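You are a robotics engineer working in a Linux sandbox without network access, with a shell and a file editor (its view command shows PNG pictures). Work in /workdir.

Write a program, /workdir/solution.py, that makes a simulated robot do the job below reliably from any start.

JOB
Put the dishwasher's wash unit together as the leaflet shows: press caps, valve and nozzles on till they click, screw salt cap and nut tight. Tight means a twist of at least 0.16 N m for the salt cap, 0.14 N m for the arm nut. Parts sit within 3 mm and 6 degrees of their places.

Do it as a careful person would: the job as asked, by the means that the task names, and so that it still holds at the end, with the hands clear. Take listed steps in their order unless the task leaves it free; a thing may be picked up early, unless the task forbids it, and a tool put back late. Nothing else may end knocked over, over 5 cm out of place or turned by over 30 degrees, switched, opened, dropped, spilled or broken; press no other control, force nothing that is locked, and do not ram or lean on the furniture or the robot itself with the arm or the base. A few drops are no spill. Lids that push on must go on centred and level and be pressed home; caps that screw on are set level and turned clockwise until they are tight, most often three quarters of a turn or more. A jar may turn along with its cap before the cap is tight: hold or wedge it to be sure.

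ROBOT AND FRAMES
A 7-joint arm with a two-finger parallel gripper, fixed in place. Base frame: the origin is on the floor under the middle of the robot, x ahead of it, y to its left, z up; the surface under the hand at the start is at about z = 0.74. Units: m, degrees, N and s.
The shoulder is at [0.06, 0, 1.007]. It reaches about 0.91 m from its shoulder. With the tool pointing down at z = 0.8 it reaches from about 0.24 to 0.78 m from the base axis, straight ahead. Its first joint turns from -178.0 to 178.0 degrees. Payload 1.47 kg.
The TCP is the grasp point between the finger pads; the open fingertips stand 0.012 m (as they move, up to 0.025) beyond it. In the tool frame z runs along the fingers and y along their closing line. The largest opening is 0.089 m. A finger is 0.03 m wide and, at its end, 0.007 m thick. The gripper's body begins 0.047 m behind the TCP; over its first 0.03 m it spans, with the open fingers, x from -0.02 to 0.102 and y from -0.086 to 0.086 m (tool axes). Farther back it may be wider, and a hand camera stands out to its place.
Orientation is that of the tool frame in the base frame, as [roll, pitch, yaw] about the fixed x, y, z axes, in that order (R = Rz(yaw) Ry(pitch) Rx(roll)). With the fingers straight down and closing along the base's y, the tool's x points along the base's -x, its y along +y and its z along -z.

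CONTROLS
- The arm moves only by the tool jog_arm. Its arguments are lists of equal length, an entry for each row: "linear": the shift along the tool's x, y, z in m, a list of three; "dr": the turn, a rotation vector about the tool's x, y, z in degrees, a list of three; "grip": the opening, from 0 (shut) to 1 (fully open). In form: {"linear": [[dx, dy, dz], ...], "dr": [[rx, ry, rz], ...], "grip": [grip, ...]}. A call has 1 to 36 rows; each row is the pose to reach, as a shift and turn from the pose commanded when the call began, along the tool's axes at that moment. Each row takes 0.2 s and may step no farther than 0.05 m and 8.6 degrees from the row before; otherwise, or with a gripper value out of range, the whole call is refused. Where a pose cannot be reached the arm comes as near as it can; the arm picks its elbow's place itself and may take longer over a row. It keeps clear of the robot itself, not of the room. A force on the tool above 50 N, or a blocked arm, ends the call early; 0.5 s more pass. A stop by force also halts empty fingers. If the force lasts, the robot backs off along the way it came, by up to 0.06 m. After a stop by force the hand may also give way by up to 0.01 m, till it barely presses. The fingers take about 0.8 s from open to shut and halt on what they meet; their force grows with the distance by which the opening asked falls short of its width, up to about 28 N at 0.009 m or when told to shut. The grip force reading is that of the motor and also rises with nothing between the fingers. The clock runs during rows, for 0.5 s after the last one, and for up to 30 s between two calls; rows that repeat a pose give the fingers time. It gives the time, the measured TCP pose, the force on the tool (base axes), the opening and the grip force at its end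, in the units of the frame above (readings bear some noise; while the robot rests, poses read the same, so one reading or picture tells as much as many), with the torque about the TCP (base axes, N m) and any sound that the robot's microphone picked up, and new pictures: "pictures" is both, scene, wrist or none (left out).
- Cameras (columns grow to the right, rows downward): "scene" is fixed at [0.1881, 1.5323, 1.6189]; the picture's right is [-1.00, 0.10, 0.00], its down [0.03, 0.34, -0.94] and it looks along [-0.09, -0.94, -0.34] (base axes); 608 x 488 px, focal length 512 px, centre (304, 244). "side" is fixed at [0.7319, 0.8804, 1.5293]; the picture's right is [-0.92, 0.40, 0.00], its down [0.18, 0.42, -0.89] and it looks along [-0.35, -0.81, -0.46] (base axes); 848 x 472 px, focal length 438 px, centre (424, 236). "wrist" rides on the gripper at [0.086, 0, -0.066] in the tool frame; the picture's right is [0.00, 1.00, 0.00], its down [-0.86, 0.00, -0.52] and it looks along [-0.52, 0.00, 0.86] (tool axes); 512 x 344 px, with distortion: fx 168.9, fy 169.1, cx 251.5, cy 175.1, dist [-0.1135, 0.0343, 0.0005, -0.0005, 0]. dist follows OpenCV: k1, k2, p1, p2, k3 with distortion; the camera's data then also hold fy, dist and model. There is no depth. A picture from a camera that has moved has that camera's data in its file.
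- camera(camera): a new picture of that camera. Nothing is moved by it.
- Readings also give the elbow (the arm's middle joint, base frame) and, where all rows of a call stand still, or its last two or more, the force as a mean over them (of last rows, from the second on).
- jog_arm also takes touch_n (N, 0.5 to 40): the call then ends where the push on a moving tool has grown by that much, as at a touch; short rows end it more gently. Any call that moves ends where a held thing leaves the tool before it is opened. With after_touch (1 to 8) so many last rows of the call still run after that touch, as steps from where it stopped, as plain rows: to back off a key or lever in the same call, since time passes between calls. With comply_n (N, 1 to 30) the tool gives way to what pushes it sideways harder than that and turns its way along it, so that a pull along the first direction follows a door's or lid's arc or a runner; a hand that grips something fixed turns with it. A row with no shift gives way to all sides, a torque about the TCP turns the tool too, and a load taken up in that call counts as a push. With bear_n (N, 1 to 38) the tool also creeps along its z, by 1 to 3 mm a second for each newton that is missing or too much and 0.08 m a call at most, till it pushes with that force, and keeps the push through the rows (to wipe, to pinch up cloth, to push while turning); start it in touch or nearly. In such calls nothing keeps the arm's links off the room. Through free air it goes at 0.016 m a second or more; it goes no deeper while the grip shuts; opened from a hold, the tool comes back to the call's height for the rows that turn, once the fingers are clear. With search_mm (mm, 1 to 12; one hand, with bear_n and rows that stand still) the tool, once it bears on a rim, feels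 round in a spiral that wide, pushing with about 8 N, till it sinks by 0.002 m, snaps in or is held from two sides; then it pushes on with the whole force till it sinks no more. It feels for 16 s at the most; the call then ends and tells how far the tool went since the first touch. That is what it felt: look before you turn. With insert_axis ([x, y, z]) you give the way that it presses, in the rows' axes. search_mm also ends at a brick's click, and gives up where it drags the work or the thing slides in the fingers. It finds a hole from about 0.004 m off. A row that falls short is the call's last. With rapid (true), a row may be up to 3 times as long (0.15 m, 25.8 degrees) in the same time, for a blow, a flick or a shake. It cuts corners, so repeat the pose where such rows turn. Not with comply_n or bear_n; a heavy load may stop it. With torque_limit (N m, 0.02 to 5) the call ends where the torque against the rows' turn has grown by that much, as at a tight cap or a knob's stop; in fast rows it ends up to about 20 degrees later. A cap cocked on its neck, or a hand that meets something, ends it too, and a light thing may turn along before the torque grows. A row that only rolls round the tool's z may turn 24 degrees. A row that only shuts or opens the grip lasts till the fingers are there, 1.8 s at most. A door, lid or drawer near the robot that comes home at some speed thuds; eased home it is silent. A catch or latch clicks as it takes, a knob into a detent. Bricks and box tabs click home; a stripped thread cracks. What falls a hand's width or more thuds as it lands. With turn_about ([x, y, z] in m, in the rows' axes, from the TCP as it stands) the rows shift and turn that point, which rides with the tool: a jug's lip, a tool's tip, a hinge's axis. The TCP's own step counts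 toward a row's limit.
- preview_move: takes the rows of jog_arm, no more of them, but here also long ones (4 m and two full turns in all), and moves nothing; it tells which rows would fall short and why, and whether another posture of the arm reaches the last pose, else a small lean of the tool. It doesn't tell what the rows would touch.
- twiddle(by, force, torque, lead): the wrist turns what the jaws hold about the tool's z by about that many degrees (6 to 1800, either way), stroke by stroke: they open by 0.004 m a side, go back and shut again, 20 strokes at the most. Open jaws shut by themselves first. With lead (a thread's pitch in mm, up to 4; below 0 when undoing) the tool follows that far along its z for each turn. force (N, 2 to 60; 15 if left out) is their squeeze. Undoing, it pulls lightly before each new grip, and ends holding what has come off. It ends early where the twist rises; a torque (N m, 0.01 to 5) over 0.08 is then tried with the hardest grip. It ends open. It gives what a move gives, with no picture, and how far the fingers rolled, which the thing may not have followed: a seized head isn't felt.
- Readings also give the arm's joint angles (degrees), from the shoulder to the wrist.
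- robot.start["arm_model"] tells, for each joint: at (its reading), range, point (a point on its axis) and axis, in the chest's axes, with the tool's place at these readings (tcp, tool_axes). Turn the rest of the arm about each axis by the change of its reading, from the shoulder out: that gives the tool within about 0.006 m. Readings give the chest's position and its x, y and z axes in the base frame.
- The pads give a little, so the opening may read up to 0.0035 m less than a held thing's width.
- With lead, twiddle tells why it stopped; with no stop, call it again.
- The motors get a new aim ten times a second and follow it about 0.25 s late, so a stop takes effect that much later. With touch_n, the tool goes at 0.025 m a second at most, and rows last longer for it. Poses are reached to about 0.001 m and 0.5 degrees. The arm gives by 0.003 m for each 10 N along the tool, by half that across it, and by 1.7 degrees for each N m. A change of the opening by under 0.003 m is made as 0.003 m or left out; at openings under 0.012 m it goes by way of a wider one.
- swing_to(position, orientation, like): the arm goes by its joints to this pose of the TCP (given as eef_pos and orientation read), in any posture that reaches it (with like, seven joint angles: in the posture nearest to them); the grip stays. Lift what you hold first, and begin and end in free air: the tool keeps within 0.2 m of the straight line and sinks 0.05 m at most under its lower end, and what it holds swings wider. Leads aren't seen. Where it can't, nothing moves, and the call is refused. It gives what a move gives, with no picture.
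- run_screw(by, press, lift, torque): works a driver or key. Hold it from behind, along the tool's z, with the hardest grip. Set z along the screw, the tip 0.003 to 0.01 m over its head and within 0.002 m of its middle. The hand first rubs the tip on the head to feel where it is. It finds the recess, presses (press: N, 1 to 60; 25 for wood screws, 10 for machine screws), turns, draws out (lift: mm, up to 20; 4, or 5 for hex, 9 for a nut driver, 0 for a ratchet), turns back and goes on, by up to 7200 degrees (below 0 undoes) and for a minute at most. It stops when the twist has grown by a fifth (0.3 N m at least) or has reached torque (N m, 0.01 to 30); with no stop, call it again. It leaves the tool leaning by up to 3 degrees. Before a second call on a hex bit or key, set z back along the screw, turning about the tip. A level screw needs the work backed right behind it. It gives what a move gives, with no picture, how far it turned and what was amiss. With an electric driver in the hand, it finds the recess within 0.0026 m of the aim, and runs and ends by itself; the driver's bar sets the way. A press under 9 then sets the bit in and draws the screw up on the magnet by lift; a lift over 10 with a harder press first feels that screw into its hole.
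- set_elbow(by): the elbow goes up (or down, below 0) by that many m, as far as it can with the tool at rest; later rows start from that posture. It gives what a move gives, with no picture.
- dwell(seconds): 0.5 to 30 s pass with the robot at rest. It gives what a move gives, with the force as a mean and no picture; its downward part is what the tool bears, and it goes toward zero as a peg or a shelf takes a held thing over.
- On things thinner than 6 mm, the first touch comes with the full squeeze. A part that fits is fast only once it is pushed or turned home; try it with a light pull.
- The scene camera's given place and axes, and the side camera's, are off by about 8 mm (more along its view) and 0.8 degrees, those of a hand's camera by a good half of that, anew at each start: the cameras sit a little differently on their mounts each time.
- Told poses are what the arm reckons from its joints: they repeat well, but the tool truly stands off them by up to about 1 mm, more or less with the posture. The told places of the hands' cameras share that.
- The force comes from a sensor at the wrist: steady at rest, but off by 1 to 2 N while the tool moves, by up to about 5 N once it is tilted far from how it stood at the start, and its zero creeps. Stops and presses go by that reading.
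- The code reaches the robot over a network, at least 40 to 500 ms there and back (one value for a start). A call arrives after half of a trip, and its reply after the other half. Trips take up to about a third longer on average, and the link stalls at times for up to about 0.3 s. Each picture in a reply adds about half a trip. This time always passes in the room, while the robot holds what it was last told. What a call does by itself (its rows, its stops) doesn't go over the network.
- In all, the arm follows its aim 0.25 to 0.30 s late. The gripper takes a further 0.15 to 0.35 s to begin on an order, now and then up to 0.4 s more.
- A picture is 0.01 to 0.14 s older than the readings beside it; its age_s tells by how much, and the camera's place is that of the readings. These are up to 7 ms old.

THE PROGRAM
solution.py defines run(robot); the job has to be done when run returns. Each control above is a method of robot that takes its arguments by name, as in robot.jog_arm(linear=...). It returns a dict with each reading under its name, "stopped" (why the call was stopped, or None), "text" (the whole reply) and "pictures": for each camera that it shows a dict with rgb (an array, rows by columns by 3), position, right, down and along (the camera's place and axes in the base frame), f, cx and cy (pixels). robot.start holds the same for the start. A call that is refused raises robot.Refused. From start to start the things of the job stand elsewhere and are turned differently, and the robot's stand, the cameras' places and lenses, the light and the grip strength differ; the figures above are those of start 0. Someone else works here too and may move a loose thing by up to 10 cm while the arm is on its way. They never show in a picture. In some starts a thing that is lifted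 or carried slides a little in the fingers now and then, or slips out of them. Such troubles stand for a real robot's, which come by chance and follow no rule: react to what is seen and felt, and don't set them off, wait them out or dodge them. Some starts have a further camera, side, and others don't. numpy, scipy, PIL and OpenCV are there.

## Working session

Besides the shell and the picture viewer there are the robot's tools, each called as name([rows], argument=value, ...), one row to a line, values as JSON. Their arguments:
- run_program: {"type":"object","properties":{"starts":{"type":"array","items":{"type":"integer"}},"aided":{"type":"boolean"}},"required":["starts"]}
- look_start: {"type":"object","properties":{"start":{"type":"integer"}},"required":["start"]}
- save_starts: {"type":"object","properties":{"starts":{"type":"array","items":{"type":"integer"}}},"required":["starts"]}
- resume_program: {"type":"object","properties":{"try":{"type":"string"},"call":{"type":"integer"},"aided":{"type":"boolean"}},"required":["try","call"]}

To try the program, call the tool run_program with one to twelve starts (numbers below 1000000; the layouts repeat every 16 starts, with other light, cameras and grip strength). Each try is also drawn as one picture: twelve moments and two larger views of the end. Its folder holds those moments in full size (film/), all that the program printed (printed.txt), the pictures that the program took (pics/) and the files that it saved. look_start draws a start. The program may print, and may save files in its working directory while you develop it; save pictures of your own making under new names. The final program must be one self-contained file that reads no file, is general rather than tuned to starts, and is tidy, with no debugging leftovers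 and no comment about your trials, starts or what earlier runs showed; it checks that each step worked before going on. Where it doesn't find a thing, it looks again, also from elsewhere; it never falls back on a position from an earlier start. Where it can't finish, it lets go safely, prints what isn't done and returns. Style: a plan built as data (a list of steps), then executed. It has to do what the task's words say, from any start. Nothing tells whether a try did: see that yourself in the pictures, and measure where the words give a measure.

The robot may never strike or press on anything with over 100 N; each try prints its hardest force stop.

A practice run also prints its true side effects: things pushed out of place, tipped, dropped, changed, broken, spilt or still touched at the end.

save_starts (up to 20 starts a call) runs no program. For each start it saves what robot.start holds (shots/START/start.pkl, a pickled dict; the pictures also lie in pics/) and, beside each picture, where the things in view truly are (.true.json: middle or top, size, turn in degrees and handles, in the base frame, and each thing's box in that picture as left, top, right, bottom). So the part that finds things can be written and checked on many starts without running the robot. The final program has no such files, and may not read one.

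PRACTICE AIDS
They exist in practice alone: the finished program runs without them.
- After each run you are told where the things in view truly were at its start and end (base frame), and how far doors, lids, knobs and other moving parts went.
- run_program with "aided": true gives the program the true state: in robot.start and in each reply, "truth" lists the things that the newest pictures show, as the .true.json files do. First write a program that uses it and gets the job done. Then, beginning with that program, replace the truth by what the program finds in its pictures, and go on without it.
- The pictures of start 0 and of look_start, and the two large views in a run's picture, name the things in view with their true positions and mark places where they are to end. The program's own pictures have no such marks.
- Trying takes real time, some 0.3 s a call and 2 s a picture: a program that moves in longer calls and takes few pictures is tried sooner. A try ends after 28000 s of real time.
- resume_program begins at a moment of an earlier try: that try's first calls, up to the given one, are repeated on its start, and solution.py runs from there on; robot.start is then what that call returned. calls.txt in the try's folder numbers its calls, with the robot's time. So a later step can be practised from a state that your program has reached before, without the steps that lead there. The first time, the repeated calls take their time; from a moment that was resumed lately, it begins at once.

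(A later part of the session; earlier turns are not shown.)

```bash
cd /workdir && cat src/60_handling.py
```

```text
# -------------------------------------------------------------------------------------------------------- handling

PLAY = 0.009
TILTS = (0, 5, 10, 15, 20, 26, 32, 40)
SHIFTS = (0, 5, -5, 9, -9)
SHALLOW = 6
TIPPED = 65


def turns_of(kind, pose):
    """The poses in which the part looks the same as in this one."""
    if kind.shape.period:
        return [pose, pose @ standing((0, 0, 0), 180)]
    return [standing(pose.p, azimuth(pose.p) + roll) for roll in range(-150, 151, 15)]


def grasps_of(kind, tilt, hold):
    """The grasps with this tilt, each with its cost."""
    sides = [0] if not kind.shape.period else range(0, 360, 180 // len(kind.widths))
    shifts = [0] if kind.shape.period else SHIFTS
    return [(abs(shift) / 3 + side % 180 / 90, grasp_of(kind, side, tilt, shift * MM, hold))
            for side in sides for shift in shifts]


def tipping_grasps(part):
    """Grasps, each with its cost, in which tilting the hand tips a toppled part over by a quarter turn.

    The side on which it is to land stands out beyond the fingers' edge. Lying, its top faces the camera's side."""
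    pose, width, height = part.body.pose, 2 * part.kind.radius, part.kind.top * MM
    if on_its_side(pose):
        length, tall, gripped = height, width, part.middle - 0.0045 * UP
        facings = [(0, heading(pose.R[:, 2]))]
    else:
        length, tall, gripped = width, height, part.top - min(0.016, 0.7 * height) * UP
        facings = [(abs(roll) / 100, azimuth(pose.p) + roll) for roll in range(-150, 151, 30)]
    grasps = []
    for cost, facing in facings:
        for tilt in (-20, -12, -5, 0, 6, 12, 20):
            axes = tool_axes(facing, tilt)
            tips = gripped + max(0.018 - length / 2, 0) * axes[:, 0]
            topples = 90 - TIPPED + tilt < np.degrees(np.arctan2(tall, length)) - 6
            if topples and tips[2] - 0.015 * abs(axes[2, 0]) > part.body.lowest + 0.001:
                tool = Pose(tips - fingertip(width) * axes[:, 2], axes)
                grasps.append((cost + abs(tilt + 12) / 4, Grasp(pose.inverse() @ tool, width, TIPPED)))
    return grasps


def shifting_grasps(part):
    """Grasps, each with its cost, in which a toppled part is taken out of a tight place and set down as it lay."""
    pose, width, floor = part.body.pose, 2 * part.kind.radius / MM, part.body.lowest
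    tall, length = (width, part.kind.top) if on_its_side(pose) else (part.kind.top, width)
    frame = pose.inverse() @ standing(at_height(part.middle, floor), heading(pose.R[:, 2]))
    box = replace(part.kind, top=tall, widths=(width, length))
    grasps = [(15 + abs(shift) / 3 + tilt / 5, tilt, grasp_of(box, side, tilt, shift * MM, tall / 2 + 4))
              for side in range(0, 360, 90) for tilt in TILTS[::2] for shift in SHIFTS]
    return [(cost, Grasp(frame @ grasp.tool, grasp.width, tilt)) for cost, tilt, grasp in grasps]


def stance(room, poses, grasp, liked=0):
    """Of these poses of a part, one that leaves the hand room, with the wrist turned about as liked; or None."""
    hand = hand_shape(grasp.width + PLAY)
    options = [(abs(wrist_turn(pose @ grasp.tool) - liked) / 150, pose) for pose in poses
               if within_reach(pose @ grasp.tool) and within_reach((pose @ grasp.tool).moved(0.025 * UP))]
    return best_of(options, lambda pose: room.shaft(pose @ grasp.tool, hand, 0.04))


class Handler(Looker):
    """Takes parts up, carries them and puts them down. The load is the held part's body in the tool's frame."""

    in_work = grasp = as_gripped = None

    @property
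    def load_pose(self):
        return self.arm.pose @ self.load.pose

    def tool_for(self, pose):
        """The tool's pose that puts the held part in this one."""
        return pose @ self.load.pose.inverse()

    def plan_grasp(self, part, place, tilts, hold):
        """A grasp that suits the part both where it is and at the place: (its pose, the grasp), or None.

        A toppled part gets a grasp that serves to right it."""
        kind, room = part.kind, self.bench.room(part)
        if part.toppled:
            grasps, places = tipping_grasps(part) + shifting_grasps(part), [[part.body.pose]]
        else:
            grasps = [(cost + tilt / 5, grasp) for tilt in tilts for cost, grasp in grasps_of(kind, tilt, hold)]
            places = [[part.body.pose] if kind.shape.period else turns_of(kind, part.body.pose), turns_of(kind, place)]

        def gap(grasp):
            poses = [stance(room, poses, grasp) for poses in places]
            hand = hand_shape(grasp.width + PLAY)
            return min(room.shaft(pose @ grasp.tool, hand, 0.04) if pose else -1 for pose in poses)

        grasp = best_of(grasps, gap)
        return grasp and (stance(room, places[0], grasp), grasp)

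    def pick(self, part, place, tilts, hold):
        """Takes hold of the part so that it can be set at the place; tells whether any grasp suits."""
        self.in_work = part
        for _ in range(5):
            self.find(part)
            if part.doubtful and not part.kind.shape.period and not self.examine(part):
                continue
            plan, before = self.plan_grasp(part, place, tilts, hold), part.body.pose
            if not plan:
                return False
            pose, grasp = plan
            if self.look_at(part, facing_of(pose @ grasp.tool)) and apart(before.p, part.body.pose.p) < 0.003:
                pose = part.body.pose @ before.inverse() @ pose
                if self.reach_over(part, pose @ grasp.tool, grasp.width + PLAY):
                    if self.close_on(part, pose, grasp):
                        return True
                    break
        if part.body:
            self.bench.disown(part)
        raise Trouble(f"the {part.name} is not where it seemed to be")

    def feel_down(self, part, rows, force):
        """Lowers the open fingers toward the part; what they meet on the way is noted as an obstacle."""
        if self.arm.follow(rows, touch_n=force):
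            tip, aside = fingertip(self.arm.opening) / MM, self.arm.opening / 2 / MM + 4
            under_tips = Shape(blocks=tuple(block(16, 6, tip, tip + 3, 0, y) for y in (-aside, aside)))
            part.felt += (Body(under_tips, self.arm.pose),)
            raise Trouble(f"the fingers met something by the {part.name}")

    def reach_over(self, part, tool, opening):
        """Brings the open fingers just over the part; tells whether it still stands there."""
        high = drawn_in(tool.moved(0.05 * UP))
        low = drawn_in(Pose(at_height(tool.p, part.top[2] + 0.032), tool.R))
        self.arm.move(self.way_to(high, opening=opening), opening)
        self.feel_down(part, line(high, low, 0.005) + [low] * 2, 6)
        self.arm.settle()
        body, match = locate(part.body, self.picture(), self.bench.bodies(part))
        log('   hover', (body.pose.p - part.body.pose.p) * 1e3, round(match, 2))  #dev
        return match > STILL_THERE and apart(body.pose.p, part.body.pose.p) < 0.003

    def close_on(self, part, pose, grasp):
        """Lowers the fingers round the part and shuts them; tells whether they hold it."""
        arm, tool = self.arm, pose @ grasp.tool
        self.feel_down(part, line(arm.aim, tool, 0.004), 4)
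        arm.set_opening(0)
        if abs(arm.opening - grasp.width) > 0.003:
            log('   closed at', arm.opening * 1e3, 'for', grasp.width * 1e3)  #dev
            return False
        planned, pitch = grasp.tool.inverse(), twist_between(tool, arm.pose)[1][1]
        x, _, z = arm.pose.local(pose.p)
        in_hand = Pose(np.array([x, planned.p[1], z]), turn([0, 1, 0], -pitch) @ planned.R)
        log('   in hand', arm.pose.local(pose.p) * 1e3, 'roll', round(wrist_turn(tool)), 'tilt', round(180 - tool.lean))  #dev
        self.held, self.grasp, self.load = part, grasp, Body(part.kind.shape, in_hand)
        self.as_gripped = self.picture()
        if self.bench.astride_rim(part):
            self.try_lift()
        return True

    def try_lift(self):
        """Lifts the held part by a little; if its tray comes along, sets both down again and lets go."""
        arm, start, name = self.arm, self.arm.aim, self.held.name
        arm.follow(line(start, start.moved(0.006 * UP), 0.002) + [start.moved(0.006 * UP)] * 3)
        log('   trial lift', arm.force)  #dev
        if arm.force[2] < -1.3:
            arm.follow(line(arm.aim, start, 0.002) + [start])
            self.let_go()
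            raise Hopeless(f"a {name} is stuck fast on its tray's rim")

    def holds(self):
        return self.held and abs(self.arm.opening - self.grasp.width) < 0.004

    def watch_load(self):
        """Makes sure that the held part sits in the fingers as it was gripped; returns the picture."""
        picture = self.picture()
        if not self.holds() or has_slid(self.load, self.as_gripped, picture):
            raise Trouble(f"the {self.held.name} has slid in the fingers")
        return picture

    def carry_over(self, pose, height):
        """Carries the held part to this height over the pose."""
        lift = upward(self.arm.aim, 0.04)
        self.arm.move(lift + self.way_to(drawn_in(self.tool_for(pose).moved(height * UP)), lift[-1]))

    def draw_clear(self):
        """Draws the held part up out of what guides it; tells whether it came under a light pull."""
        arm, room = self.arm, self.bench.room(self.held)
        for height in np.arange(0, 0.1, 0.005):
            if Body(self.load.shape, self.load_pose.moved(height * UP)).gap_to(room.points) > 0.002:
                break
        self.unload()
        came = not height or not arm.follow(upward(arm.aim, height, 0.002), touch_n=5)
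        if came:
            self.held.turned = 0
        return came

    def unload(self):
        for _ in range(4):
            if abs(self.arm.force[2]) > 1.5 or np.linalg.norm(self.arm.force) > 2.5:
                self.arm.bear(0.1 * self.arm.force[2])

    def let_go(self):
        """Opens the fingers; the part is recorded where it was held."""
        self.unload()
        self.held.put(standing(self.load_pose.p, self.load_pose.yaw))
        self.held = self.load = None
        self.arm.set_opening(self.grasp.width + PLAY)
        self.arm.settle()

    def rise(self, height=0.045):
        self.arm.move(upward(self.arm.aim, height), exact=False)

    def landing_spot(self):
        """A pose in which the held part touches a tray's floor with the hand tilted to one side for landing, or None.

        If it lands on its side, its top does not point toward the robot."""
        room, hand, options = self.bench.room(self.held), hand_shape(self.grasp.width + PLAY), []
        for spot in self.bench.tray_spots():
            for roll in (*range(-130, -39, 15), *range(40, 131, 15)):
                tool = Pose(spot, tool_axes(azimuth(spot) + roll, self.grasp.landing))
                body = Body(self.load.shape, tool @ self.load.pose)
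                tool = tool.moved(spot - at_height(body.skin.mean(0), body.lowest))
                inward = on_its_side(body.pose) and abs(wrap(heading(body.pose.R[:, 2]) - azimuth(spot))) > 110
                if overreach(tool) < -0.02 and apart(tool([0, 0, -0.25]), SHOULDER) > 0.33 and not inward:
                    options.append((10 * apart(spot, self.held.middle) + abs(abs(roll) - 90) / 30, tool))

        def gap(tool):
            around = Body(self.load.shape, tool @ self.load.pose).gap_to(room.points)
            return min(room.shaft(tool, hand, 0.08), around - 0.005) if around > 0.008 else -1

        tool = best_of(options, gap, enough=0.012, least=0.003)
        return tool and tool @ self.load.pose

    def put_down(self):
        """Sets the held part on a free spot. If it lands early, it has slid, or something has come to stand there."""
        arm, bench, part, toppled, looked_at = self.arm, self.bench, self.held, self.held.toppled, []
        for _ in range(3):
            if toppled:
                spot = self.landing_spot()
            else:
                spot = stance(bench.room(part), turns_of(part.kind, bench.free_spot(part)), self.grasp)
            if not spot:
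                break
            self.carry_over(spot, 0.06)
            near, deep = (self.tool_for(spot).moved(height * UP) for height in (0.006, -0.012))
            arm.follow(line(arm.aim, near, 0.005) + line(near, deep, 0.0012), touch_n=3)
            if (self.load_pose.p[2] < spot.p[2] + 0.008 or any(apart(spot.p, place) < 0.01 for place in looked_at)
                    or has_slid(self.load, self.as_gripped, self.picture())):
                log('   set down', (self.load_pose.p - spot.p) * 1e3, arm.force, arm.reply['joint angles'])  #dev
                self.let_go()
                part.put(standing(at_height(part.body.pose.p, spot.p[2]), part.body.pose.yaw))
                self.rise(0.06)
                if toppled:
                    part.strike()
                    arm.retreat()
                return
            self.rise()
            self.look_again(spot.p)
            looked_at.append(spot.p)
        raise Trouble(f"there is no room to put the {part.name} down")

    def shift(self, part):
        """Sets the part down where the hand can take it as it likes; tells whether it could be taken."""
        kind, spot = part.kind, self.bench.free_spot(part)
        deep = min(kind.top - 4, kind.hold + 6 * (len(kind.shape.outlined) < 2))
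        if not (self.pick(part, spot, TILTS, deep) or self.pick(part, spot, TILTS[:2], SHALLOW)):
            return False
        self.put_down()
        return True

    def make_room(self, part):
        """Shifts the part, or else one of its neighbours."""
        near = [other for other in self.bench.loose()
                if other.body and apart(other.top, part.top) < 0.15 and not self.bench.astride_rim(other)]
        near.sort(key=lambda other: (other is not part, other.body.gap_to(part.body.skin)))
        if not any(other.body and self.shift(other) for other in near[:4]):
            raise Trouble(f"the {part.name} cannot be reached")

    def free_hand(self):
        """Whatever has happened: leaves the hand empty and clear of things."""
        if self.holds():
            try:
                if self.draw_clear():
                    return self.put_down()
            except Trouble:
                if self.holds():
                    self.arm.touch(Pose(at_height(self.arm.aim.p, TABLE_Z), self.arm.aim.R), 0.003)
        if self.holds():
            self.let_go()
        elif self.held:
            self.held.put(self.load_pose)
            self.held.strike()
            self.held = self.load = None
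        self.arm.set_opening(self.arm.opening + PLAY * (self.arm.grip == 0))
        self.rise()
```

```bash
cd /workdir && cat src/70_fitting.py
```

```text
# --------------------------------------------------------------------------------------------------------- fitting

ATTEMPTS = 6
STIRS = ((0.8, 4), (1.4, 3.5), (0.7, 6), (2.0, 3.5), (2.6, 3.5), (0.7, 10))
PUSHES = (11, 17, 23, 29, 35, 41)


class Fitter(Handler):
    """Carries out the plan's steps: sets parts on their seats and makes them fast."""

    @property
    def height(self):
        """The height of the held part's foot over the deck, in mm."""
        return (self.load_pose.p[2] - TABLE_Z) / MM - DECK

    def seat_poses(self, part, step, grasp):
        """The part's poses on its seat over which the arm can also hover."""
        hover = (max(step.entry, step.over) + 13 - step.home) * MM * UP
        return [pose for pose in turns_of(part.kind, self.bench.seat(step))
                if within_reach((pose @ grasp.tool).moved(hover))]

    def seat_tilts(self, part, step):
        """The least tilts of the tool at which the part can be set on its seat."""
        room = self.bench.room(part)
        for index, tilt in enumerate(TILTS):
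            if any(stance(room, self.seat_poses(part, step, grasp), grasp)
                   for _, grasp in grasps_of(part.kind, tilt, part.kind.hold)):
                return TILTS[index:index + 1 + (index > 0)]
        raise Trouble(f"the seat of the {part.name} cannot be reached")

    def choose(self, step):
        """Of the loose parts that suit the step: one that is on its seat already, or else the one with most room."""
        bench = self.bench

        def worth(part):
            if not part.body:
                return -1
            on_seat = apart(part.top, bench.seat(step).p) < 0.005
            gap = part.body.gap_to(bench.room(part).points)
            return gap + on_seat - 0.5 * part.toppled - 2 * bench.astride_rim(part)

        return max((part for part in bench.loose() if part.name == step.part), key=worth)

    def fetch(self, part, step):
        """Takes hold of the part in a grasp that suits its seat; tells whether it is caught on that seat already."""
        for _ in range(7):
            if not self.pick(part, self.bench.seat(step), self.seat_tilts(part, step), part.kind.hold):
                self.make_room(part)
            elif part.toppled:
                self.put_down()
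            elif apart(part.top, self.bench.seat(step).p) > 0.005:
                return False
            elif self.draw_clear():
                self.put_down()
            else:
                return True
        raise Trouble(f"the {part.name} cannot be taken")

    def hover(self, step):
        """Holds the part over its seat and looks at both; returns the seat as it shows, turned as suits the hand."""
        bench, part = self.bench, self.held
        for _ in range(3):
            place = bench.seat(step).p
            inward = wrap(heading(bench.base.pose.p - place) - azimuth(place))
            liked = 150 if step.pitch else inward if step.on else 0
            seat = stance(bench.room(part), self.seat_poses(part, step, self.grasp), self.grasp, liked)
            if not seat:
                raise Trouble(f"there is no room to fit the {part.name}")
            self.carry_over(seat, (max(step.entry, step.over) + 12 - step.home) * MM)
            if not self.track_base(self.watch_load()):
                raise Trouble("the base is not where it was")
            seen = bench.seat(step)
            if apart(seen.p, seat.p) < 0.005:
                return standing(seen.p, seat.yaw + wrap(seen.yaw - seat.yaw, 180) * bool(part.kind.shape.period))
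        raise Trouble(f"the seat of the {part.name} does not stay in its place")

    def set_on(self, step):
        """Fetches the step's part and brings it to rest on its seat, still held; returns it."""
        part = self.in_work = self.choose(step)
        caught = self.fetch(part, step)
        if step.rest < step.entry:
            self.work_in(step, self.load_pose if caught else self.descend(step, self.hover(step)))
        elif not caught:
            self.plug_in(step)
        return part

    def descend(self, step, seat):
        """Lines the part up over its guide, coming from the side both times to even out the joints' play; lowers it."""
        above = self.tool_for(Pose(over_deck(seat.p, step.entry + 2.5), seat.R))
        centred = Pose(at_height(above.p, self.arm.aim.p[2]), above.R)
        rows = [above.moved(0.0015 * level(azimuth(above.p) + 90))] * 2 + [above] * 2
        self.arm.move([centred] + line(centred, rows[0]) + rows[1:3])
        log('   over', (self.load_pose.p - seat.p)[:2] * 1e3, round(self.height, 1))  #dev
        self.lower(step, rows)
        log('   down', (self.load_pose.p - seat.p)[:2] * 1e3, round(self.height, 1), 'F', self.arm.force)  #dev
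        return seat

    def lower(self, step, rows):
        """After these rows, lowers the part till it meets something: slowly at its entry and at its rest."""
        rows = list(rows)
        for height, stride in ((step.entry - 2.5, 0.0008), (step.rest + 3, 0.0045), (step.rest - 9, 0.0012)):
            drop = (rows[-1] @ self.load.pose).p[2] - over_deck(rows[-1].p, height)[2]
            rows += line(rows[-1], rows[-1].moved(-drop * UP), stride) if drop > 0 else []
        if not self.arm.follow(rows, touch_n=3):
            raise Trouble(f"the {self.held.name} met no seat")

    def work_in(self, step, seat):
        """Where the part catches on its way to its rest, stirs it under a light push till it goes on."""
        lowest, stirs = step.entry, list(STIRS)
        if self.height > step.rest + 1.2:
            self.watch_load()
        while self.height > step.rest + 1.2:
            if self.height < lowest - 0.7:
                seat, lowest, stirs = Pose(self.load_pose.p, seat.R), self.height, list(STIRS)
            if not stirs:
                raise Trouble(f"the {step.part} does not go onto its seat")
            before = self.height
            self.stir(seat, *stirs.pop(0))
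            log('   stirred', len(STIRS) - len(stirs), (self.load_pose.p - self.bench.seat(step).p)[:2] * 1e3, round(self.height, 1), 'F', self.arm.force)  #dev
            if step.rest + 1.2 < self.height < before - 0.7:
                self.arm.bear(1)
                self.lower(step, [self.arm.aim])
                log('   lowered', (self.load_pose.p - self.bench.seat(step).p)[:2] * 1e3, round(self.height, 1), 'F', self.arm.force)  #dev

    def stir(self, seat, radius, push):
        """Bears on the part and moves it round the seat's middle by this radius (mm), twisting it to and fro."""
        arm, room, hand = self.arm, self.bench.room(self.held), hand_shape(self.grasp.width)
        middle = at_height(seat.p, self.load_pose.p[2])
        tool = self.tool_for(Pose(middle, seat.R))
        clear = all(within_reach(pose) and room.clearance(pose, hand) > 0.001
                    for pose in (tool.turned(UP, twist, middle) for twist in (-10, 10)))
        twist = 10 if clear and not self.load.shape.period else 1.2
        rows = [tool.turned(UP, twist * np.sin(k * np.pi / 4), middle)
                .moved(push * give(middle) + radius * MM * min(1, k / 4, (20 - k) / 3) * level(30 * k))
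                for k in range(21)]
        arm.follow(line(arm.aim, rows[0], 0.002) + rows[:1])
        arm.follow(rows[1:], touch_n=6)

    def plug_in(self, step):
        """Brings the part into the mouth of its push fit and pushes it in as far as the fingers' hold allows.

        The spray arm rocks and spins at the lightest touch. So a nozzle comes down beside its spigot's middle,
        bears on the spigot till the arm is steady, and only then slides along the arm into line."""
        arm, bench = self.arm, self.bench
        for _ in range(3):
            seat = self.hover(step)
            outward = level(heading(seat.p - bench.base.pose.p)) * bool(step.on)
            self.descend(step, seat.moved(0.004 * outward))
            arm.bear(4)
            self.note(step, 'loaded')  #dev
            for _ in range(3):
                aside = (self.load_pose.p - seat.p) @ outward
                if aside > 0.0011:
                    goal = arm.aim.moved(-(aside + 0.0003) * outward)
                    arm.follow(line(arm.aim, goal, 0.0007) + [goal])
                    self.note(step, 'slid')  #dev
            arm.bear(4)
            if self.track_base(self.picture()) and apart(self.load_pose.p, bench.seat(step).p) < 0.003:
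                if self.push_in(step):
                    return
            self.note(step, 'missed')  #dev
            self.draw_clear()
        raise Trouble(f"the {step.part} does not go onto its seat")

    def push_in(self, step):
        """Pushes on the held part by degrees; tells whether it has sunk into its fit by more than the seat yields."""
        arm, clicks, height, force = self.arm, self.arm.clicks, self.height, self.arm.force[2]
        yielding = 0.03 + 0.15 * (step.at[0] / 109) ** 2 * bool(step.on)
        self.note(step, 'begin')  #dev
        for _ in range(8):
            arm.bear(arm.force[2] + (8 if arm.force[2] < 6 else 5))
            sunk = height - self.height - yielding * (arm.force[2] - force)
            self.note(step, f'push({sunk:.1f})')  #dev
            if arm.clicks > clicks or sunk > 4.2:
                return True
            if arm.force[2] > 24 or arm.force[2] > 9 and sunk < 0.55:
                break
        return sunk > 2

    def leave(self, part, step):
        """Records the part as fitted, takes the hand away and looks at the result."""
        part.put(self.bench.seat(step))
        part.step = step
        self.rise()
        self.check(part)

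    def lay(self, step):
        part = self.set_on(step)
        self.let_go()
        self.leave(part, step)

    def press(self, step):
        clicks = self.arm.clicks
        part = self.set_on(step)
        self.let_go()
        if self.arm.clicks == clicks:
            self.press_home(part, step)
        self.leave(part, step)

    def press_home(self, part, step):
        """Presses on the part's top with the shut fingers, harder and harder, till it clicks."""
        arm, clicks, axes = self.arm, self.arm.clicks, self.arm.aim.R
        to_lower_edge = 0.013 * axes[:, 0] * (axes[2, 0] > 0.03)
        tips = Pose(part.kind.top * MM * UP + to_lower_edge - fingertip(0) * axes[:, 2], axes)
        clear = (step.rest - step.home + 6) * MM * UP
        arm.move(line(arm.aim, tips.moved(over_deck(part.top, step.home) + clear)))
        picture = self.picture()
        if not self.track_base(picture):
            raise Trouble("the base is not where it was")
        seat = self.bench.seat(step)
        entered = Body(part.kind.shape, seat.moved(0.7 * (step.rest - step.home) * MM * UP))
        log('   entered', round(locate(entered, picture, (), rise=0.002)[1], 2))  #dev
        if locate(entered, picture, (), rise=0.002)[1] < 0.58:
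            part.strike()
            raise Trouble(f"the {part.name} has come off its seat")
        on_top = tips.moved(seat.p)
        log('   press aim', (on_top.p + clear - arm.aim.p) * 1e3)  #dev
        arm.set_opening(0)
        arm.move(line(arm.aim, on_top.moved(clear)))
        if not arm.touch(on_top.moved(-0.008 * UP), 0.0015):
            raise Trouble(f"the {part.name} is not on its seat")
        log('   top met', (arm.pose.p - on_top.p) * 1e3)  #dev
        at_home = arm.pose.p[2] < on_top.p[2] + 0.0007
        for push in PUSHES:
            if arm.clicks == clicks:
                arm.bear(push)
                log('   press', push, 'F', arm.force, 'at', (arm.pose.p - on_top.p) * 1e3)  #dev
        arm.bear(0)
        if arm.clicks == clicks and not at_home:
            raise Trouble(f"the {part.name} does not click home")

    def screw(self, step):
        part = self.set_on(step)
        needed = 360 * (step.rest - step.home) / step.pitch
        if not self.wind(step, needed + 720 - part.turned):
            raise Trouble(f"the {part.name} does not take its thread")
        if part.turned < needed / 2:
            self.wind(step, -part.turned - 60)
            raise Trouble(f"the {part.name} is cocked on its thread")
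        self.tighten(step)
        self.let_go()
        self.leave(part, step)

    def sweep(self, start, axis, stride, most):
        """Rows that turn the hand about the upright axis, clockwise by the stride each, as far as there is room."""
        room, hand, rows = self.bench.room(self.held), hand_shape(self.grasp.width + PLAY), []
        while len(rows) < min(35, most / abs(stride)):
            pose = start.turned(UP, -stride * (len(rows) + 1), axis)
            wound_up = wrist_turn(pose) * np.sign(stride) < -140
            if wound_up or not within_reach(pose) or room.clearance(pose, hand) < 0.002:
                break
            rows.append(pose)
        return rows

    def regrip(self, axis, stride, most):
        """Opens the fingers, turns the hand about the held part's axis, and shuts them again."""
        arm = self.arm
        free = self.tool_for(standing(axis, self.load_pose.yaw))
        arm.follow([free])
        arm.set_opening(self.grasp.width + PLAY)
        arm.move([free] + self.sweep(free, axis, stride, most))
        arm.set_opening(0)
        if not self.holds():
            raise Trouble(f"the {self.held.name} has left its seat")

    def wind(self, step, degrees):
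        """Turns the held part clockwise along its thread, stroke by stroke; tells whether a rising twist ended it."""
        arm, part, stride = self.arm, self.held, 8 * np.sign(degrees)
        axis, goal, lead = self.load_pose.p, part.turned + degrees, -step.pitch * MM / 360 * UP
        for _ in range(40):
            began = self.tool_for(standing(axis, self.load_pose.yaw))
            rows = [pose.moved(2 * give(axis) + lead * stride * (k + 1))
                    for k, pose in enumerate(self.sweep(began, axis, stride, abs(goal - part.turned)))]
            stop = rows and arm.follow(rows, torque_limit=0.1 if degrees > 0 else 0.5)
            turned = wrap(facing_of(began) - facing_of(arm.pose) - 20 * stride) + 20 * stride
            part.turned += turned
            axis = axis + lead * turned + 0.00012 * arm.force * (1, 1, 0)
            log('   stroke', len(rows), round(part.turned), 'F', arm.force, 'T', round(arm.twist, 3), 'axis', (axis - self.bench.seat(step).p) * 1e3, 'h', round(self.height, 1))  #dev
            if stop and degrees > 0 and max(self.nudge(axis) for _ in range(2)) > 0.1:
                return True
            if (goal - part.turned) * np.sign(degrees) < 8:
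                break
            self.regrip(axis, -stride, abs(goal - part.turned) + 8)
        return False

    def nudge(self, axis):
        """Turns the held part on by a little; returns the twist that this takes."""
        self.arm.follow([self.arm.aim.turned(UP, -degrees, axis) for degrees in (1.2, 2.4, 2.4)])
        log('   nudge', 'F', self.arm.force, 'T', round(self.arm.twist, 3), round(facing_of(self.arm.pose), 1))  #dev
        return self.arm.twist

    def tighten(self, step):
        """Turns on till the twist, measured against that of the open hand, is safely over the step's torque."""
        arm, axis = self.arm, self.load_pose.p
        for _ in range(4):
            for _ in range(10):
                if arm.twist < step.torque + 0.07:
                    self.nudge(axis)
            loaded = arm.twist
            self.unload()
            arm.set_opening(self.grasp.width + PLAY)
            log('   tight', round(loaded - arm.twist, 3))  #dev
            if loaded - arm.twist > step.torque + 0.04:
                return
            self.regrip(axis, -8, 32)
        raise Trouble(f"the {step.part} does not get tight")

    def align(self, step):
        """Turns the spray arm, which spins freely, till it lies along the base."""
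        arm, bench, part = self.arm, self.bench, self.bench.part(step.part)
        for _ in range(4):
            hub = part.body.pose.p
            facing = azimuth(hub) + wrap(part.body.pose.yaw + 90 - azimuth(hub), 180)
            if not self.track_base(self.view_from(over_deck(hub, 190), facing=facing)):
                raise Trouble("the base is not where it was")
            askew = wrap(part.body.pose.yaw - bench.base.pose.yaw, 180)
            if abs(askew) < 0.8:
                return
            holds = [part.body.pose @ Pose(np.array([x, 0, 5]) * MM - fingertip(0.026) * axes[:, 2], axes)
                     for x in (-93, 93, -61, 61) for axes in (tool_axes(0), tool_axes(180))]
            options = [(abs(wrist_turn(tool)) / 150 - apart(tool.p, hub) / 0.03, tool) for tool in holds
                       if all(within_reach(pose.moved(0.045 * UP)) for pose in (tool, tool.turned(UP, -askew, hub)))]
            room = Room([bench.base, *filter(None, [bench.leaflet])])
            tool = best_of(options, lambda tool: min(room.clearance(tool.turned(UP, -k * askew, hub), hand_shape(0.044))
                                                     for k in (0, 0.5, 1)))
            if not tool:
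                raise Trouble("the spray arm cannot be reached")
            arm.move(self.way_to(tool.moved(0.045 * UP), opening=0.044), 0.044)
            if arm.touch(tool, 0.004, force=4):
                raise Trouble("the fingers met something beside the spray arm")
            arm.set_opening(0)
            angles = np.linspace(0, -askew, int(abs(askew) / 2) + 3)
            arm.follow([tool.turned(UP, angle, hub) for angle in angles], touch_n=8)
            arm.set_opening(0.044)
            self.rise()
            part.put(standing(hub, part.body.pose.yaw - askew))
        raise Trouble("the spray arm does not stay along the base")

    def inspect(self, step):
        """Looks the finished unit over, and fits anew what has left its place."""
        bench, pictures = self.bench, self.look_over_base()
        for part in bench.fitted():
            blockers, own_step = bench.bodies(part), part.step
            if max(in_view(part.body, picture, blockers) for picture in pictures) > 0.6:
                score = judge(part.body, pictures, IN_PLACE, blockers)[1]
                log('   inspect', part.name, round(score, 2))  #dev
                if score < STILL_THERE:
                    try:
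                        self.check(part)
                    except Trouble:
                        self.perform(own_step)
        self.arm.retreat()

    def perform(self, step):
        """Carries the step out; after a mishap, frees the hand, looks anew and tries again."""
        for attempt in range(ATTEMPTS):
            try:
                if attempt:
                    self.recover(step)
                elif self.arm.contorted:
                    self.arm.retreat()
                return getattr(self, step.action)(step)
            except Exception as trouble:
                log('   TROUBLE', trouble, '' if isinstance(trouble, Trouble) else __import__('traceback').format_exc())  #dev
                if isinstance(trouble, Hopeless) or attempt == ATTEMPTS - 1:
                    raise

    def recover(self, step):
        """Frees the hand and looks at the unit and for the part in work, which may have dropped onto its seat."""
        bench, part = self.bench, self.in_work
        self.free_hand()
        if step.action == "survey":
            return
        self.arm.retreat()
        pictures = self.look_over_base()
        if part and not part.body and part.name == step.part:
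            resting = Body(part.kind.shape, bench.seat(step).moved((step.rest - step.home) * MM * UP))
            score = judge(resting, pictures, IN_PLACE, bench.bodies())[1] * bench.trust(resting)
            log('   on seat', round(score, 2))  #dev
            if score > FOUND:
                part.doubtful = False
                return part.put(resting.pose)
        if part and part.last_seen is not None:
            self.look_again(part.last_seen)

    def stand_clear(self):
        """Lets go safely and takes the hand away; tells whether it could."""
        try:
            self.free_hand()
            self.arm.retreat()
        except Trouble as trouble:
            print(f"The hand could not be taken clear: {trouble}.")
            return False
        return True


def run(robot):
    """Works through the plan. No step builds on a nozzle, so one that cannot be fitted is left out."""
    fitter, undone = Fitter(robot), []
    for index, step in enumerate(PLAN):
        log('=====', step, step.at)  #dev
        try:
            fitter.perform(step)
        except Exception as trouble:
            print(f"Could not {step}: {trouble}.")
            log('   GIVEN UP')  #dev
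            if step.part not in ('', 'feed tower', 'bearing ring', 'spray arm', 'arm nut'): fitter.stand_clear(); undone.append(step); continue  #dev
            if not (fitter.stand_clear() and step.on):
                undone += PLAN[index:]
                break
            undone.append(step)
    print(f"Not done: {'; '.join(map(str, undone))}." if undone else "The wash unit is put together.")
```

```bash
cd /workdir && cat dev/mock.py && cat dev/t44.py | head -40 && ls dev/benches && cat dev/exp4.py && cat dev/sum.sh
```

```text
import sys,pickle,time,os,glob
os.makedirs('/tmp/mock',exist_ok=True);os.chdir('/tmp/mock')
sys.path.insert(0,'/workdir')
import solution as S
from solution import *
class Fake:
    class Refused(Exception):pass
    def __init__(s):
        s.pose=Pose(np.array([.45,.2,1.0]),tool_axes(30));s.w=.0888;s.t=0;s.T=0;s.start=s.reply();s.width=0;s.n=0;s.stuck=0
    def reply(s,**k):
        return {'time':s.t,'eef_pos':s.pose.p.tolist(),'orientation':Rotation.from_matrix(s.pose.R).as_euler('xyz',degrees=True).tolist(),'wrist_force':[0,0,0.],'wrist_torque':[0,0,s.T],'grip_width':s.w,'grip_force':0,'joint angles':[0]*7,'text':'','stopped':None,**k}
    def swing_to(s,position,orientation,like):
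        s.pose=Pose(np.array(position),Rotation.from_euler('xyz',orientation,degrees=True).as_matrix());s.t+=3;return s.reply()
    def jog_arm(s,linear,dr,grip,**o):
        assert 1<=len(linear)<=36
        a=s.pose;prev=a;F=s.F;st=s.step;s.n+=1;stop=None;text=''
        for l,r in zip(linear,dr):
            p=a@Pose(np.array(l),turn(r,1));sh,sp=twist_between(prev,p)
            assert np.linalg.norm(sh)<=.05 and np.linalg.norm(sp)<=8.6,(sh,sp)
            if overreach(p)>.006 or abs(wrist_turn(p))>160: print('   UNREACH',st,overreach(p),wrist_turn(p))
            s.t+=.2
            if o.get('touch_n')==3 and sh[2]>1e-4:
                if F.held:
                    foot=(p@F.load.pose).p;lim=over_deck(foot,st.rest+(3 if not s.stuck and st.rest<st.entry and s.n%4==0 else 0))[2] if F.bench.on_base(foot) else .744
                    if foot[2]<lim: p=p.moved((lim-foot[2])*UP);stop='touch';s.stuck=1
                elif s.w<.002 and p([0,0,fingertip(0)])[2]<over_deck(p.p,st.rest+KINDS[st.part].top+2)[2]: stop='touch';s.click=2
            prev=p
            if stop:break
        s.click=getattr(s,'click',0)-1
        if s.click==0:text='heard: snap'
        s.pose=prev;s.w=max(grip[-1]*.0888,s.width if grip[-1]==0 and (F.held or s.closing) else 0);s.t+=.7
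        if 'torque_limit' in o and F.held.turned+280>360*(st.rest-st.home)/st.pitch: stop='torque';s.T=.12
        elif s.T: s.T=s.T+.03 if grip[-1]==0 else 0
        return s.reply(text=text,stopped=stop)
def patch(fake,d):
    def survey(s,step):
        fake.F=s;s.arm.retreat()
        B=s.bench;B.base=Body(BASE,Pose(at_height(d['base'][0],.74),d['base'][1]));B.leaflet=Body(LEAFLET,Pose(*d['leaflet']));B.trays=[Body(TRAY,Pose(*t)) for t in d['trays']]
        for p,x in zip(B.parts,d['parts']):p.put(Pose(*x))
    L=S.Looker
    L.survey=survey;L.picture=lambda s:None
    def look_at(s,part,facing): s.view_from(part.top+UP*.11,facing=facing);return True
    def track(s,p):
        sp=s.bench.part('spray arm')
        if fake.step.action=='align' and not hasattr(fake,'al'): fake.al=1;sp.put(standing(sp.body.pose.p,sp.body.pose.yaw+20))
        return True
    L.look_at=look_at;L.track_base=track;S.has_slid=lambda *a:False;L.check=lambda s,p:0;S.locate=lambda b,p,bl,**k:(b,1);S.in_view=lambda *a:0
    L.look_again=lambda s,m,*a:s.view_around(m)
    S.Fitter.push_in=lambda *a:True
    if not hasattr(S.Handler,'_c'): S.Handler._c=S.Handler.close_on;S.Fitter._p=S.Fitter.perform
    def perform(s,step): fake.step=step;fake.stuck=0;fake.closing=0;S.Fitter._p(s,step)
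    S.Fitter.perform=perform
    def close_on(s,part,pose,grasp):
        fake.width=grasp.width;fake.closing=1;ok=S.Handler._c(s,part,pose,grasp);fake.closing=0
        gap=s.bench.room(part).shaft(pose@grasp.tool,hand_shape(grasp.width+PLAY),.04);tilt=180-grasp.tool.lean
        if gap<.004 or tilt>1 or abs(grasp.tool.p[0])>.002: print(f'   {part.name} gap {gap*1e3:.1f} tilt {tilt:.0f} x {grasp.tool.p[0]*1e3:.0f};',end='')
        return ok
    S.Handler.close_on=close_on
S.log=lambda *a:print('\n',*a) if 'TROUBLE' in str(a[0]) or 'Traceback' in str(a[0]) or os.environ.get('V') else None
for s in sys.argv[1:]:
    f=Fake();patch(f,pickle.load(open(f'/workdir/dev/benches/{s}.pkl','rb')));t=time.time();print('layout',s,end='');S._run(f);print('  sim',round(f.t),'calls',f.n,'cpu',round(time.time()-t))
from view import *
import glob,time
def load_bench(run):
    d=pickle.load(open(f'/workdir/runs/{run}/bench.pkl','rb'));B=Bench()
    B.base=Body(BASE,Pose(*d['base']));B.trays=[Body(TRAY,Pose(*t)) for t in d['trays']];B.leaflet=d['leaflet'] and Body(LEAFLET,Pose(*d['leaflet']))
    for p,x in zip(B.parts[-len(d['parts']):],d['parts']):
        if x:p.put(Pose(*x))
    return B
def groups(run,after=40):
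    ns=[n for n in sorted(int(f[-8:-4]) for f in glob.glob(f'/workdir/runs/{run}/p0*.pkl')) if n>after];out=[];cur=[]
    for n in ns:
        r=pickle.load(open(f'/workdir/runs/{run}/p{n:04d}.pkl','rb'));z=r['pictures']['wrist']['position'][2]
        cur=cur+[n] if z>.975 and 15<180-tool_pose(r).lean else []
        if len(cur)==4: out.append(cur);cur=[]
    return out
if __name__=='__main__':
  for run in ('015_start40','015_start42','015_start43','015_start44','015_start79'):
    B=load_bench(run)
    for g in groups(run)[:9]:
        ps=[pic(run,n) for n in g];mid=np.mean([p.camera.p for p in ps],0)
        for t in B.trays:
            if apart(t.pose.p,mid)<.3:
                t0=time.time();b,sc=refit(t,ps,[B.base])
                print(run,g[0],'d',round(apart(t.pose.p,mid),2),(b.pose.p-t.pose.p)*1e3,round(wrap(b.pose.yaw-t.pose.yaw),2),round(sc,2),round(time.time()-t0,1))
0.pkl
1.pkl
10.pkl
11.pkl
12.pkl
13.pkl
14.pkl
15.pkl
2.pkl
3.pkl
6.pkl
7.pkl
8.pkl
9.pkl


import os as _os, random as _random
class _Done(BaseException): pass
_start = int((re.findall(r'start(\d+)', _os.getcwd()) or [0])[-1]); _rng = _random.Random(_start)
_steps = [s for s in PLAN if s.at]
_first_half = _start % 16 >= 8
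_skipped = PLAN[11:] if _first_half else _steps[:10]
_drops = _rng.sample(_steps[:10], 5) if _first_half else _rng.sample(_steps[10:14], 2) + _rng.sample(_steps[14:], 2)
_pending = [False]
_carry = Handler.carry_over
def _dropping(s, pose, height):
    if not _pending[0] or not s.bench.on_base(pose.p) and not apart(pose.p, s.bench.base.pose.p) < 0.15: return _carry(s, pose, height)
    _pending[0] = False
    lift = upward(s.arm.aim, 0.04)
    rows = lift + s.way_to(drawn_in(s.tool_for(pose).moved(height * UP)), lift[-1])
    k = _rng.randint(2, len(rows) - 2)
    s.arm.follow(rows[:k]); s.arm.follow(rows[k:k + 2], s.grasp.width + 0.012); s.arm.set_opening(0)
    raise Trouble(f'FORCED DROP {s.held.name} at {s.load_pose.p * 1e3} floor {s.bench.floor_at(s.load_pose.p) * 1e3:.0f}')
Handler.carry_over = _dropping
_perform = Fitter.perform
def _with_drop(s, step):
    if step in _skipped: return
    _pending[0] = step in _drops
    if step in _drops: _drops.remove(step)
    _perform(s, step)
Fitter.perform = _with_drop
_order = Arm.order
def _capped(s, control, **k):
    if s.reply['time'] > 1650: log('   CAPPED'); raise _Done
    _order(s, control, **k)
Arm.order = _capped
_run0 = _run
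def _run(robot):
    try: _run0(robot)
    except _Done: pass
for d in runs/$1_*; do echo "$d snaps $(grep -c 'heard:.*snap' $d/log.txt) tight $(grep ' tight' $d/log.txt | awk '{print $2}' | tr '\n' ' ') heard: $(grep -o 'heard:.*' $d/log.txt | grep -v snap | sort | uniq -c | tr '\n' ' ')"; grep 'TROUBLE\|struck\|neighbour\|examined\|nudged\|tray moved\|on seat\|left the tool' $d/log.txt | cut -c1-110; done
```

```bash
cd /workdir; cat dev/rec.py dev/exp.py
```

```text
import pickle as _pk, time as _time
np.set_printoptions(precision=2, suppress=True, linewidth=200)
_LOG = open('log.txt', 'w', buffering=1)
def log(*a): print(*a, file=_LOG)
class _Rec:
    def __init__(s, r):
        s._r = r; s.start = r.start; s.Refused = r.Refused; s.n = 0; s.pics = 0; s.last = r.start
    def __getattr__(s, name):
        f = getattr(s._r, name)
        def g(**kw):
            s.n += 1
            try: o = f(**kw)
            except s._r.Refused as e:
                log(f'  #{s.n} {name} REFUSED {e}'); raise
            if name == 'camera':
                _pk.dump({**s.last, 'pictures': o['pictures']}, open(f'p{s.n:04d}.pkl', 'wb')); log(f'  #{s.n} picture'); return o
            if name == 'preview_move': return o
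            s.last = o
            opts = {k: (np.round(v, 2).tolist() if not isinstance(v, str) else v) for k, v in kw.items() if k not in ('linear', 'dr', 'grip')}
            known = ('time', 'eef_pos', 'orientation', 'wrist_force', 'wrist_torque', 'grip_width', 'grip_force', 'joint angles', 'elbow', 'chest', 'joints allow', 'mean force')
            extra = [l for l in o['text'].split('\n') if l.strip() and not l.startswith(known)]
            log(f"  #{s.n} t{o['time']:.0f} {name[:7]} {len(kw.get('grip', []))} {opts or ''} p{np.round(np.array(o['eef_pos'])*1e3,1).tolist()} F{np.round(o['wrist_force'],1).tolist()} Tz{o['wrist_torque'][2]:.2f} w{o['grip_width']*1e3:.1f}/{o['grip_force']:.0f} j3,7 {o['joint angles'][2]:.0f},{o['joint angles'][6]:.0f}", *extra)
            return o
        return g
_run = run
def run(robot):
    t = _time.time(); r = _Rec(robot)
    try: _run(r)
    except Exception:
        import traceback; log(traceback.format_exc()); print(traceback.format_exc()[-600:])
    log('real', round(_time.time() - t), 'cpu', round(_time.process_time()), 'calls', r.n)


def dev_survey(s):
    bench = s.bench
    c = s.calibration; _pk.dump((c.mount.p, c.mount.R, c.white, c.offset), open('cal.pkl', 'wb')); log('offset', np.array(c.offset) * 1e3)
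    log('base', bench.base.pose.p * 1e3, bench.base.pose.yaw, 'leaflet', bench.leaflet and bench.leaflet.pose.p * 1e3, 'missing', [p.name for p in bench.parts if not p.body])
    f = lambda x: x and (x.pose.p, x.pose.R)
    _pk.dump(dict(base=f(bench.base), leaflet=f(bench.leaflet), trays=[f(t) for t in bench.trays], parts=[f(p.body) for p in bench.parts]), open('bench.pkl', 'wb'))

def _note(s, step, tag, look=False):
    if look: s.track_base(s.picture())
    seat = s.bench.seat(step); R = seat.R[:, :2] * np.sign(step.at[0])
    log('   X', tag, 'e', (s.load_pose.p - seat.p) @ R * 1e3, 'd', round(step.entry - s.height, 1), 'F', s.arm.force @ R, round(s.arm.force[2], 1))
Fitter.note = _note
```

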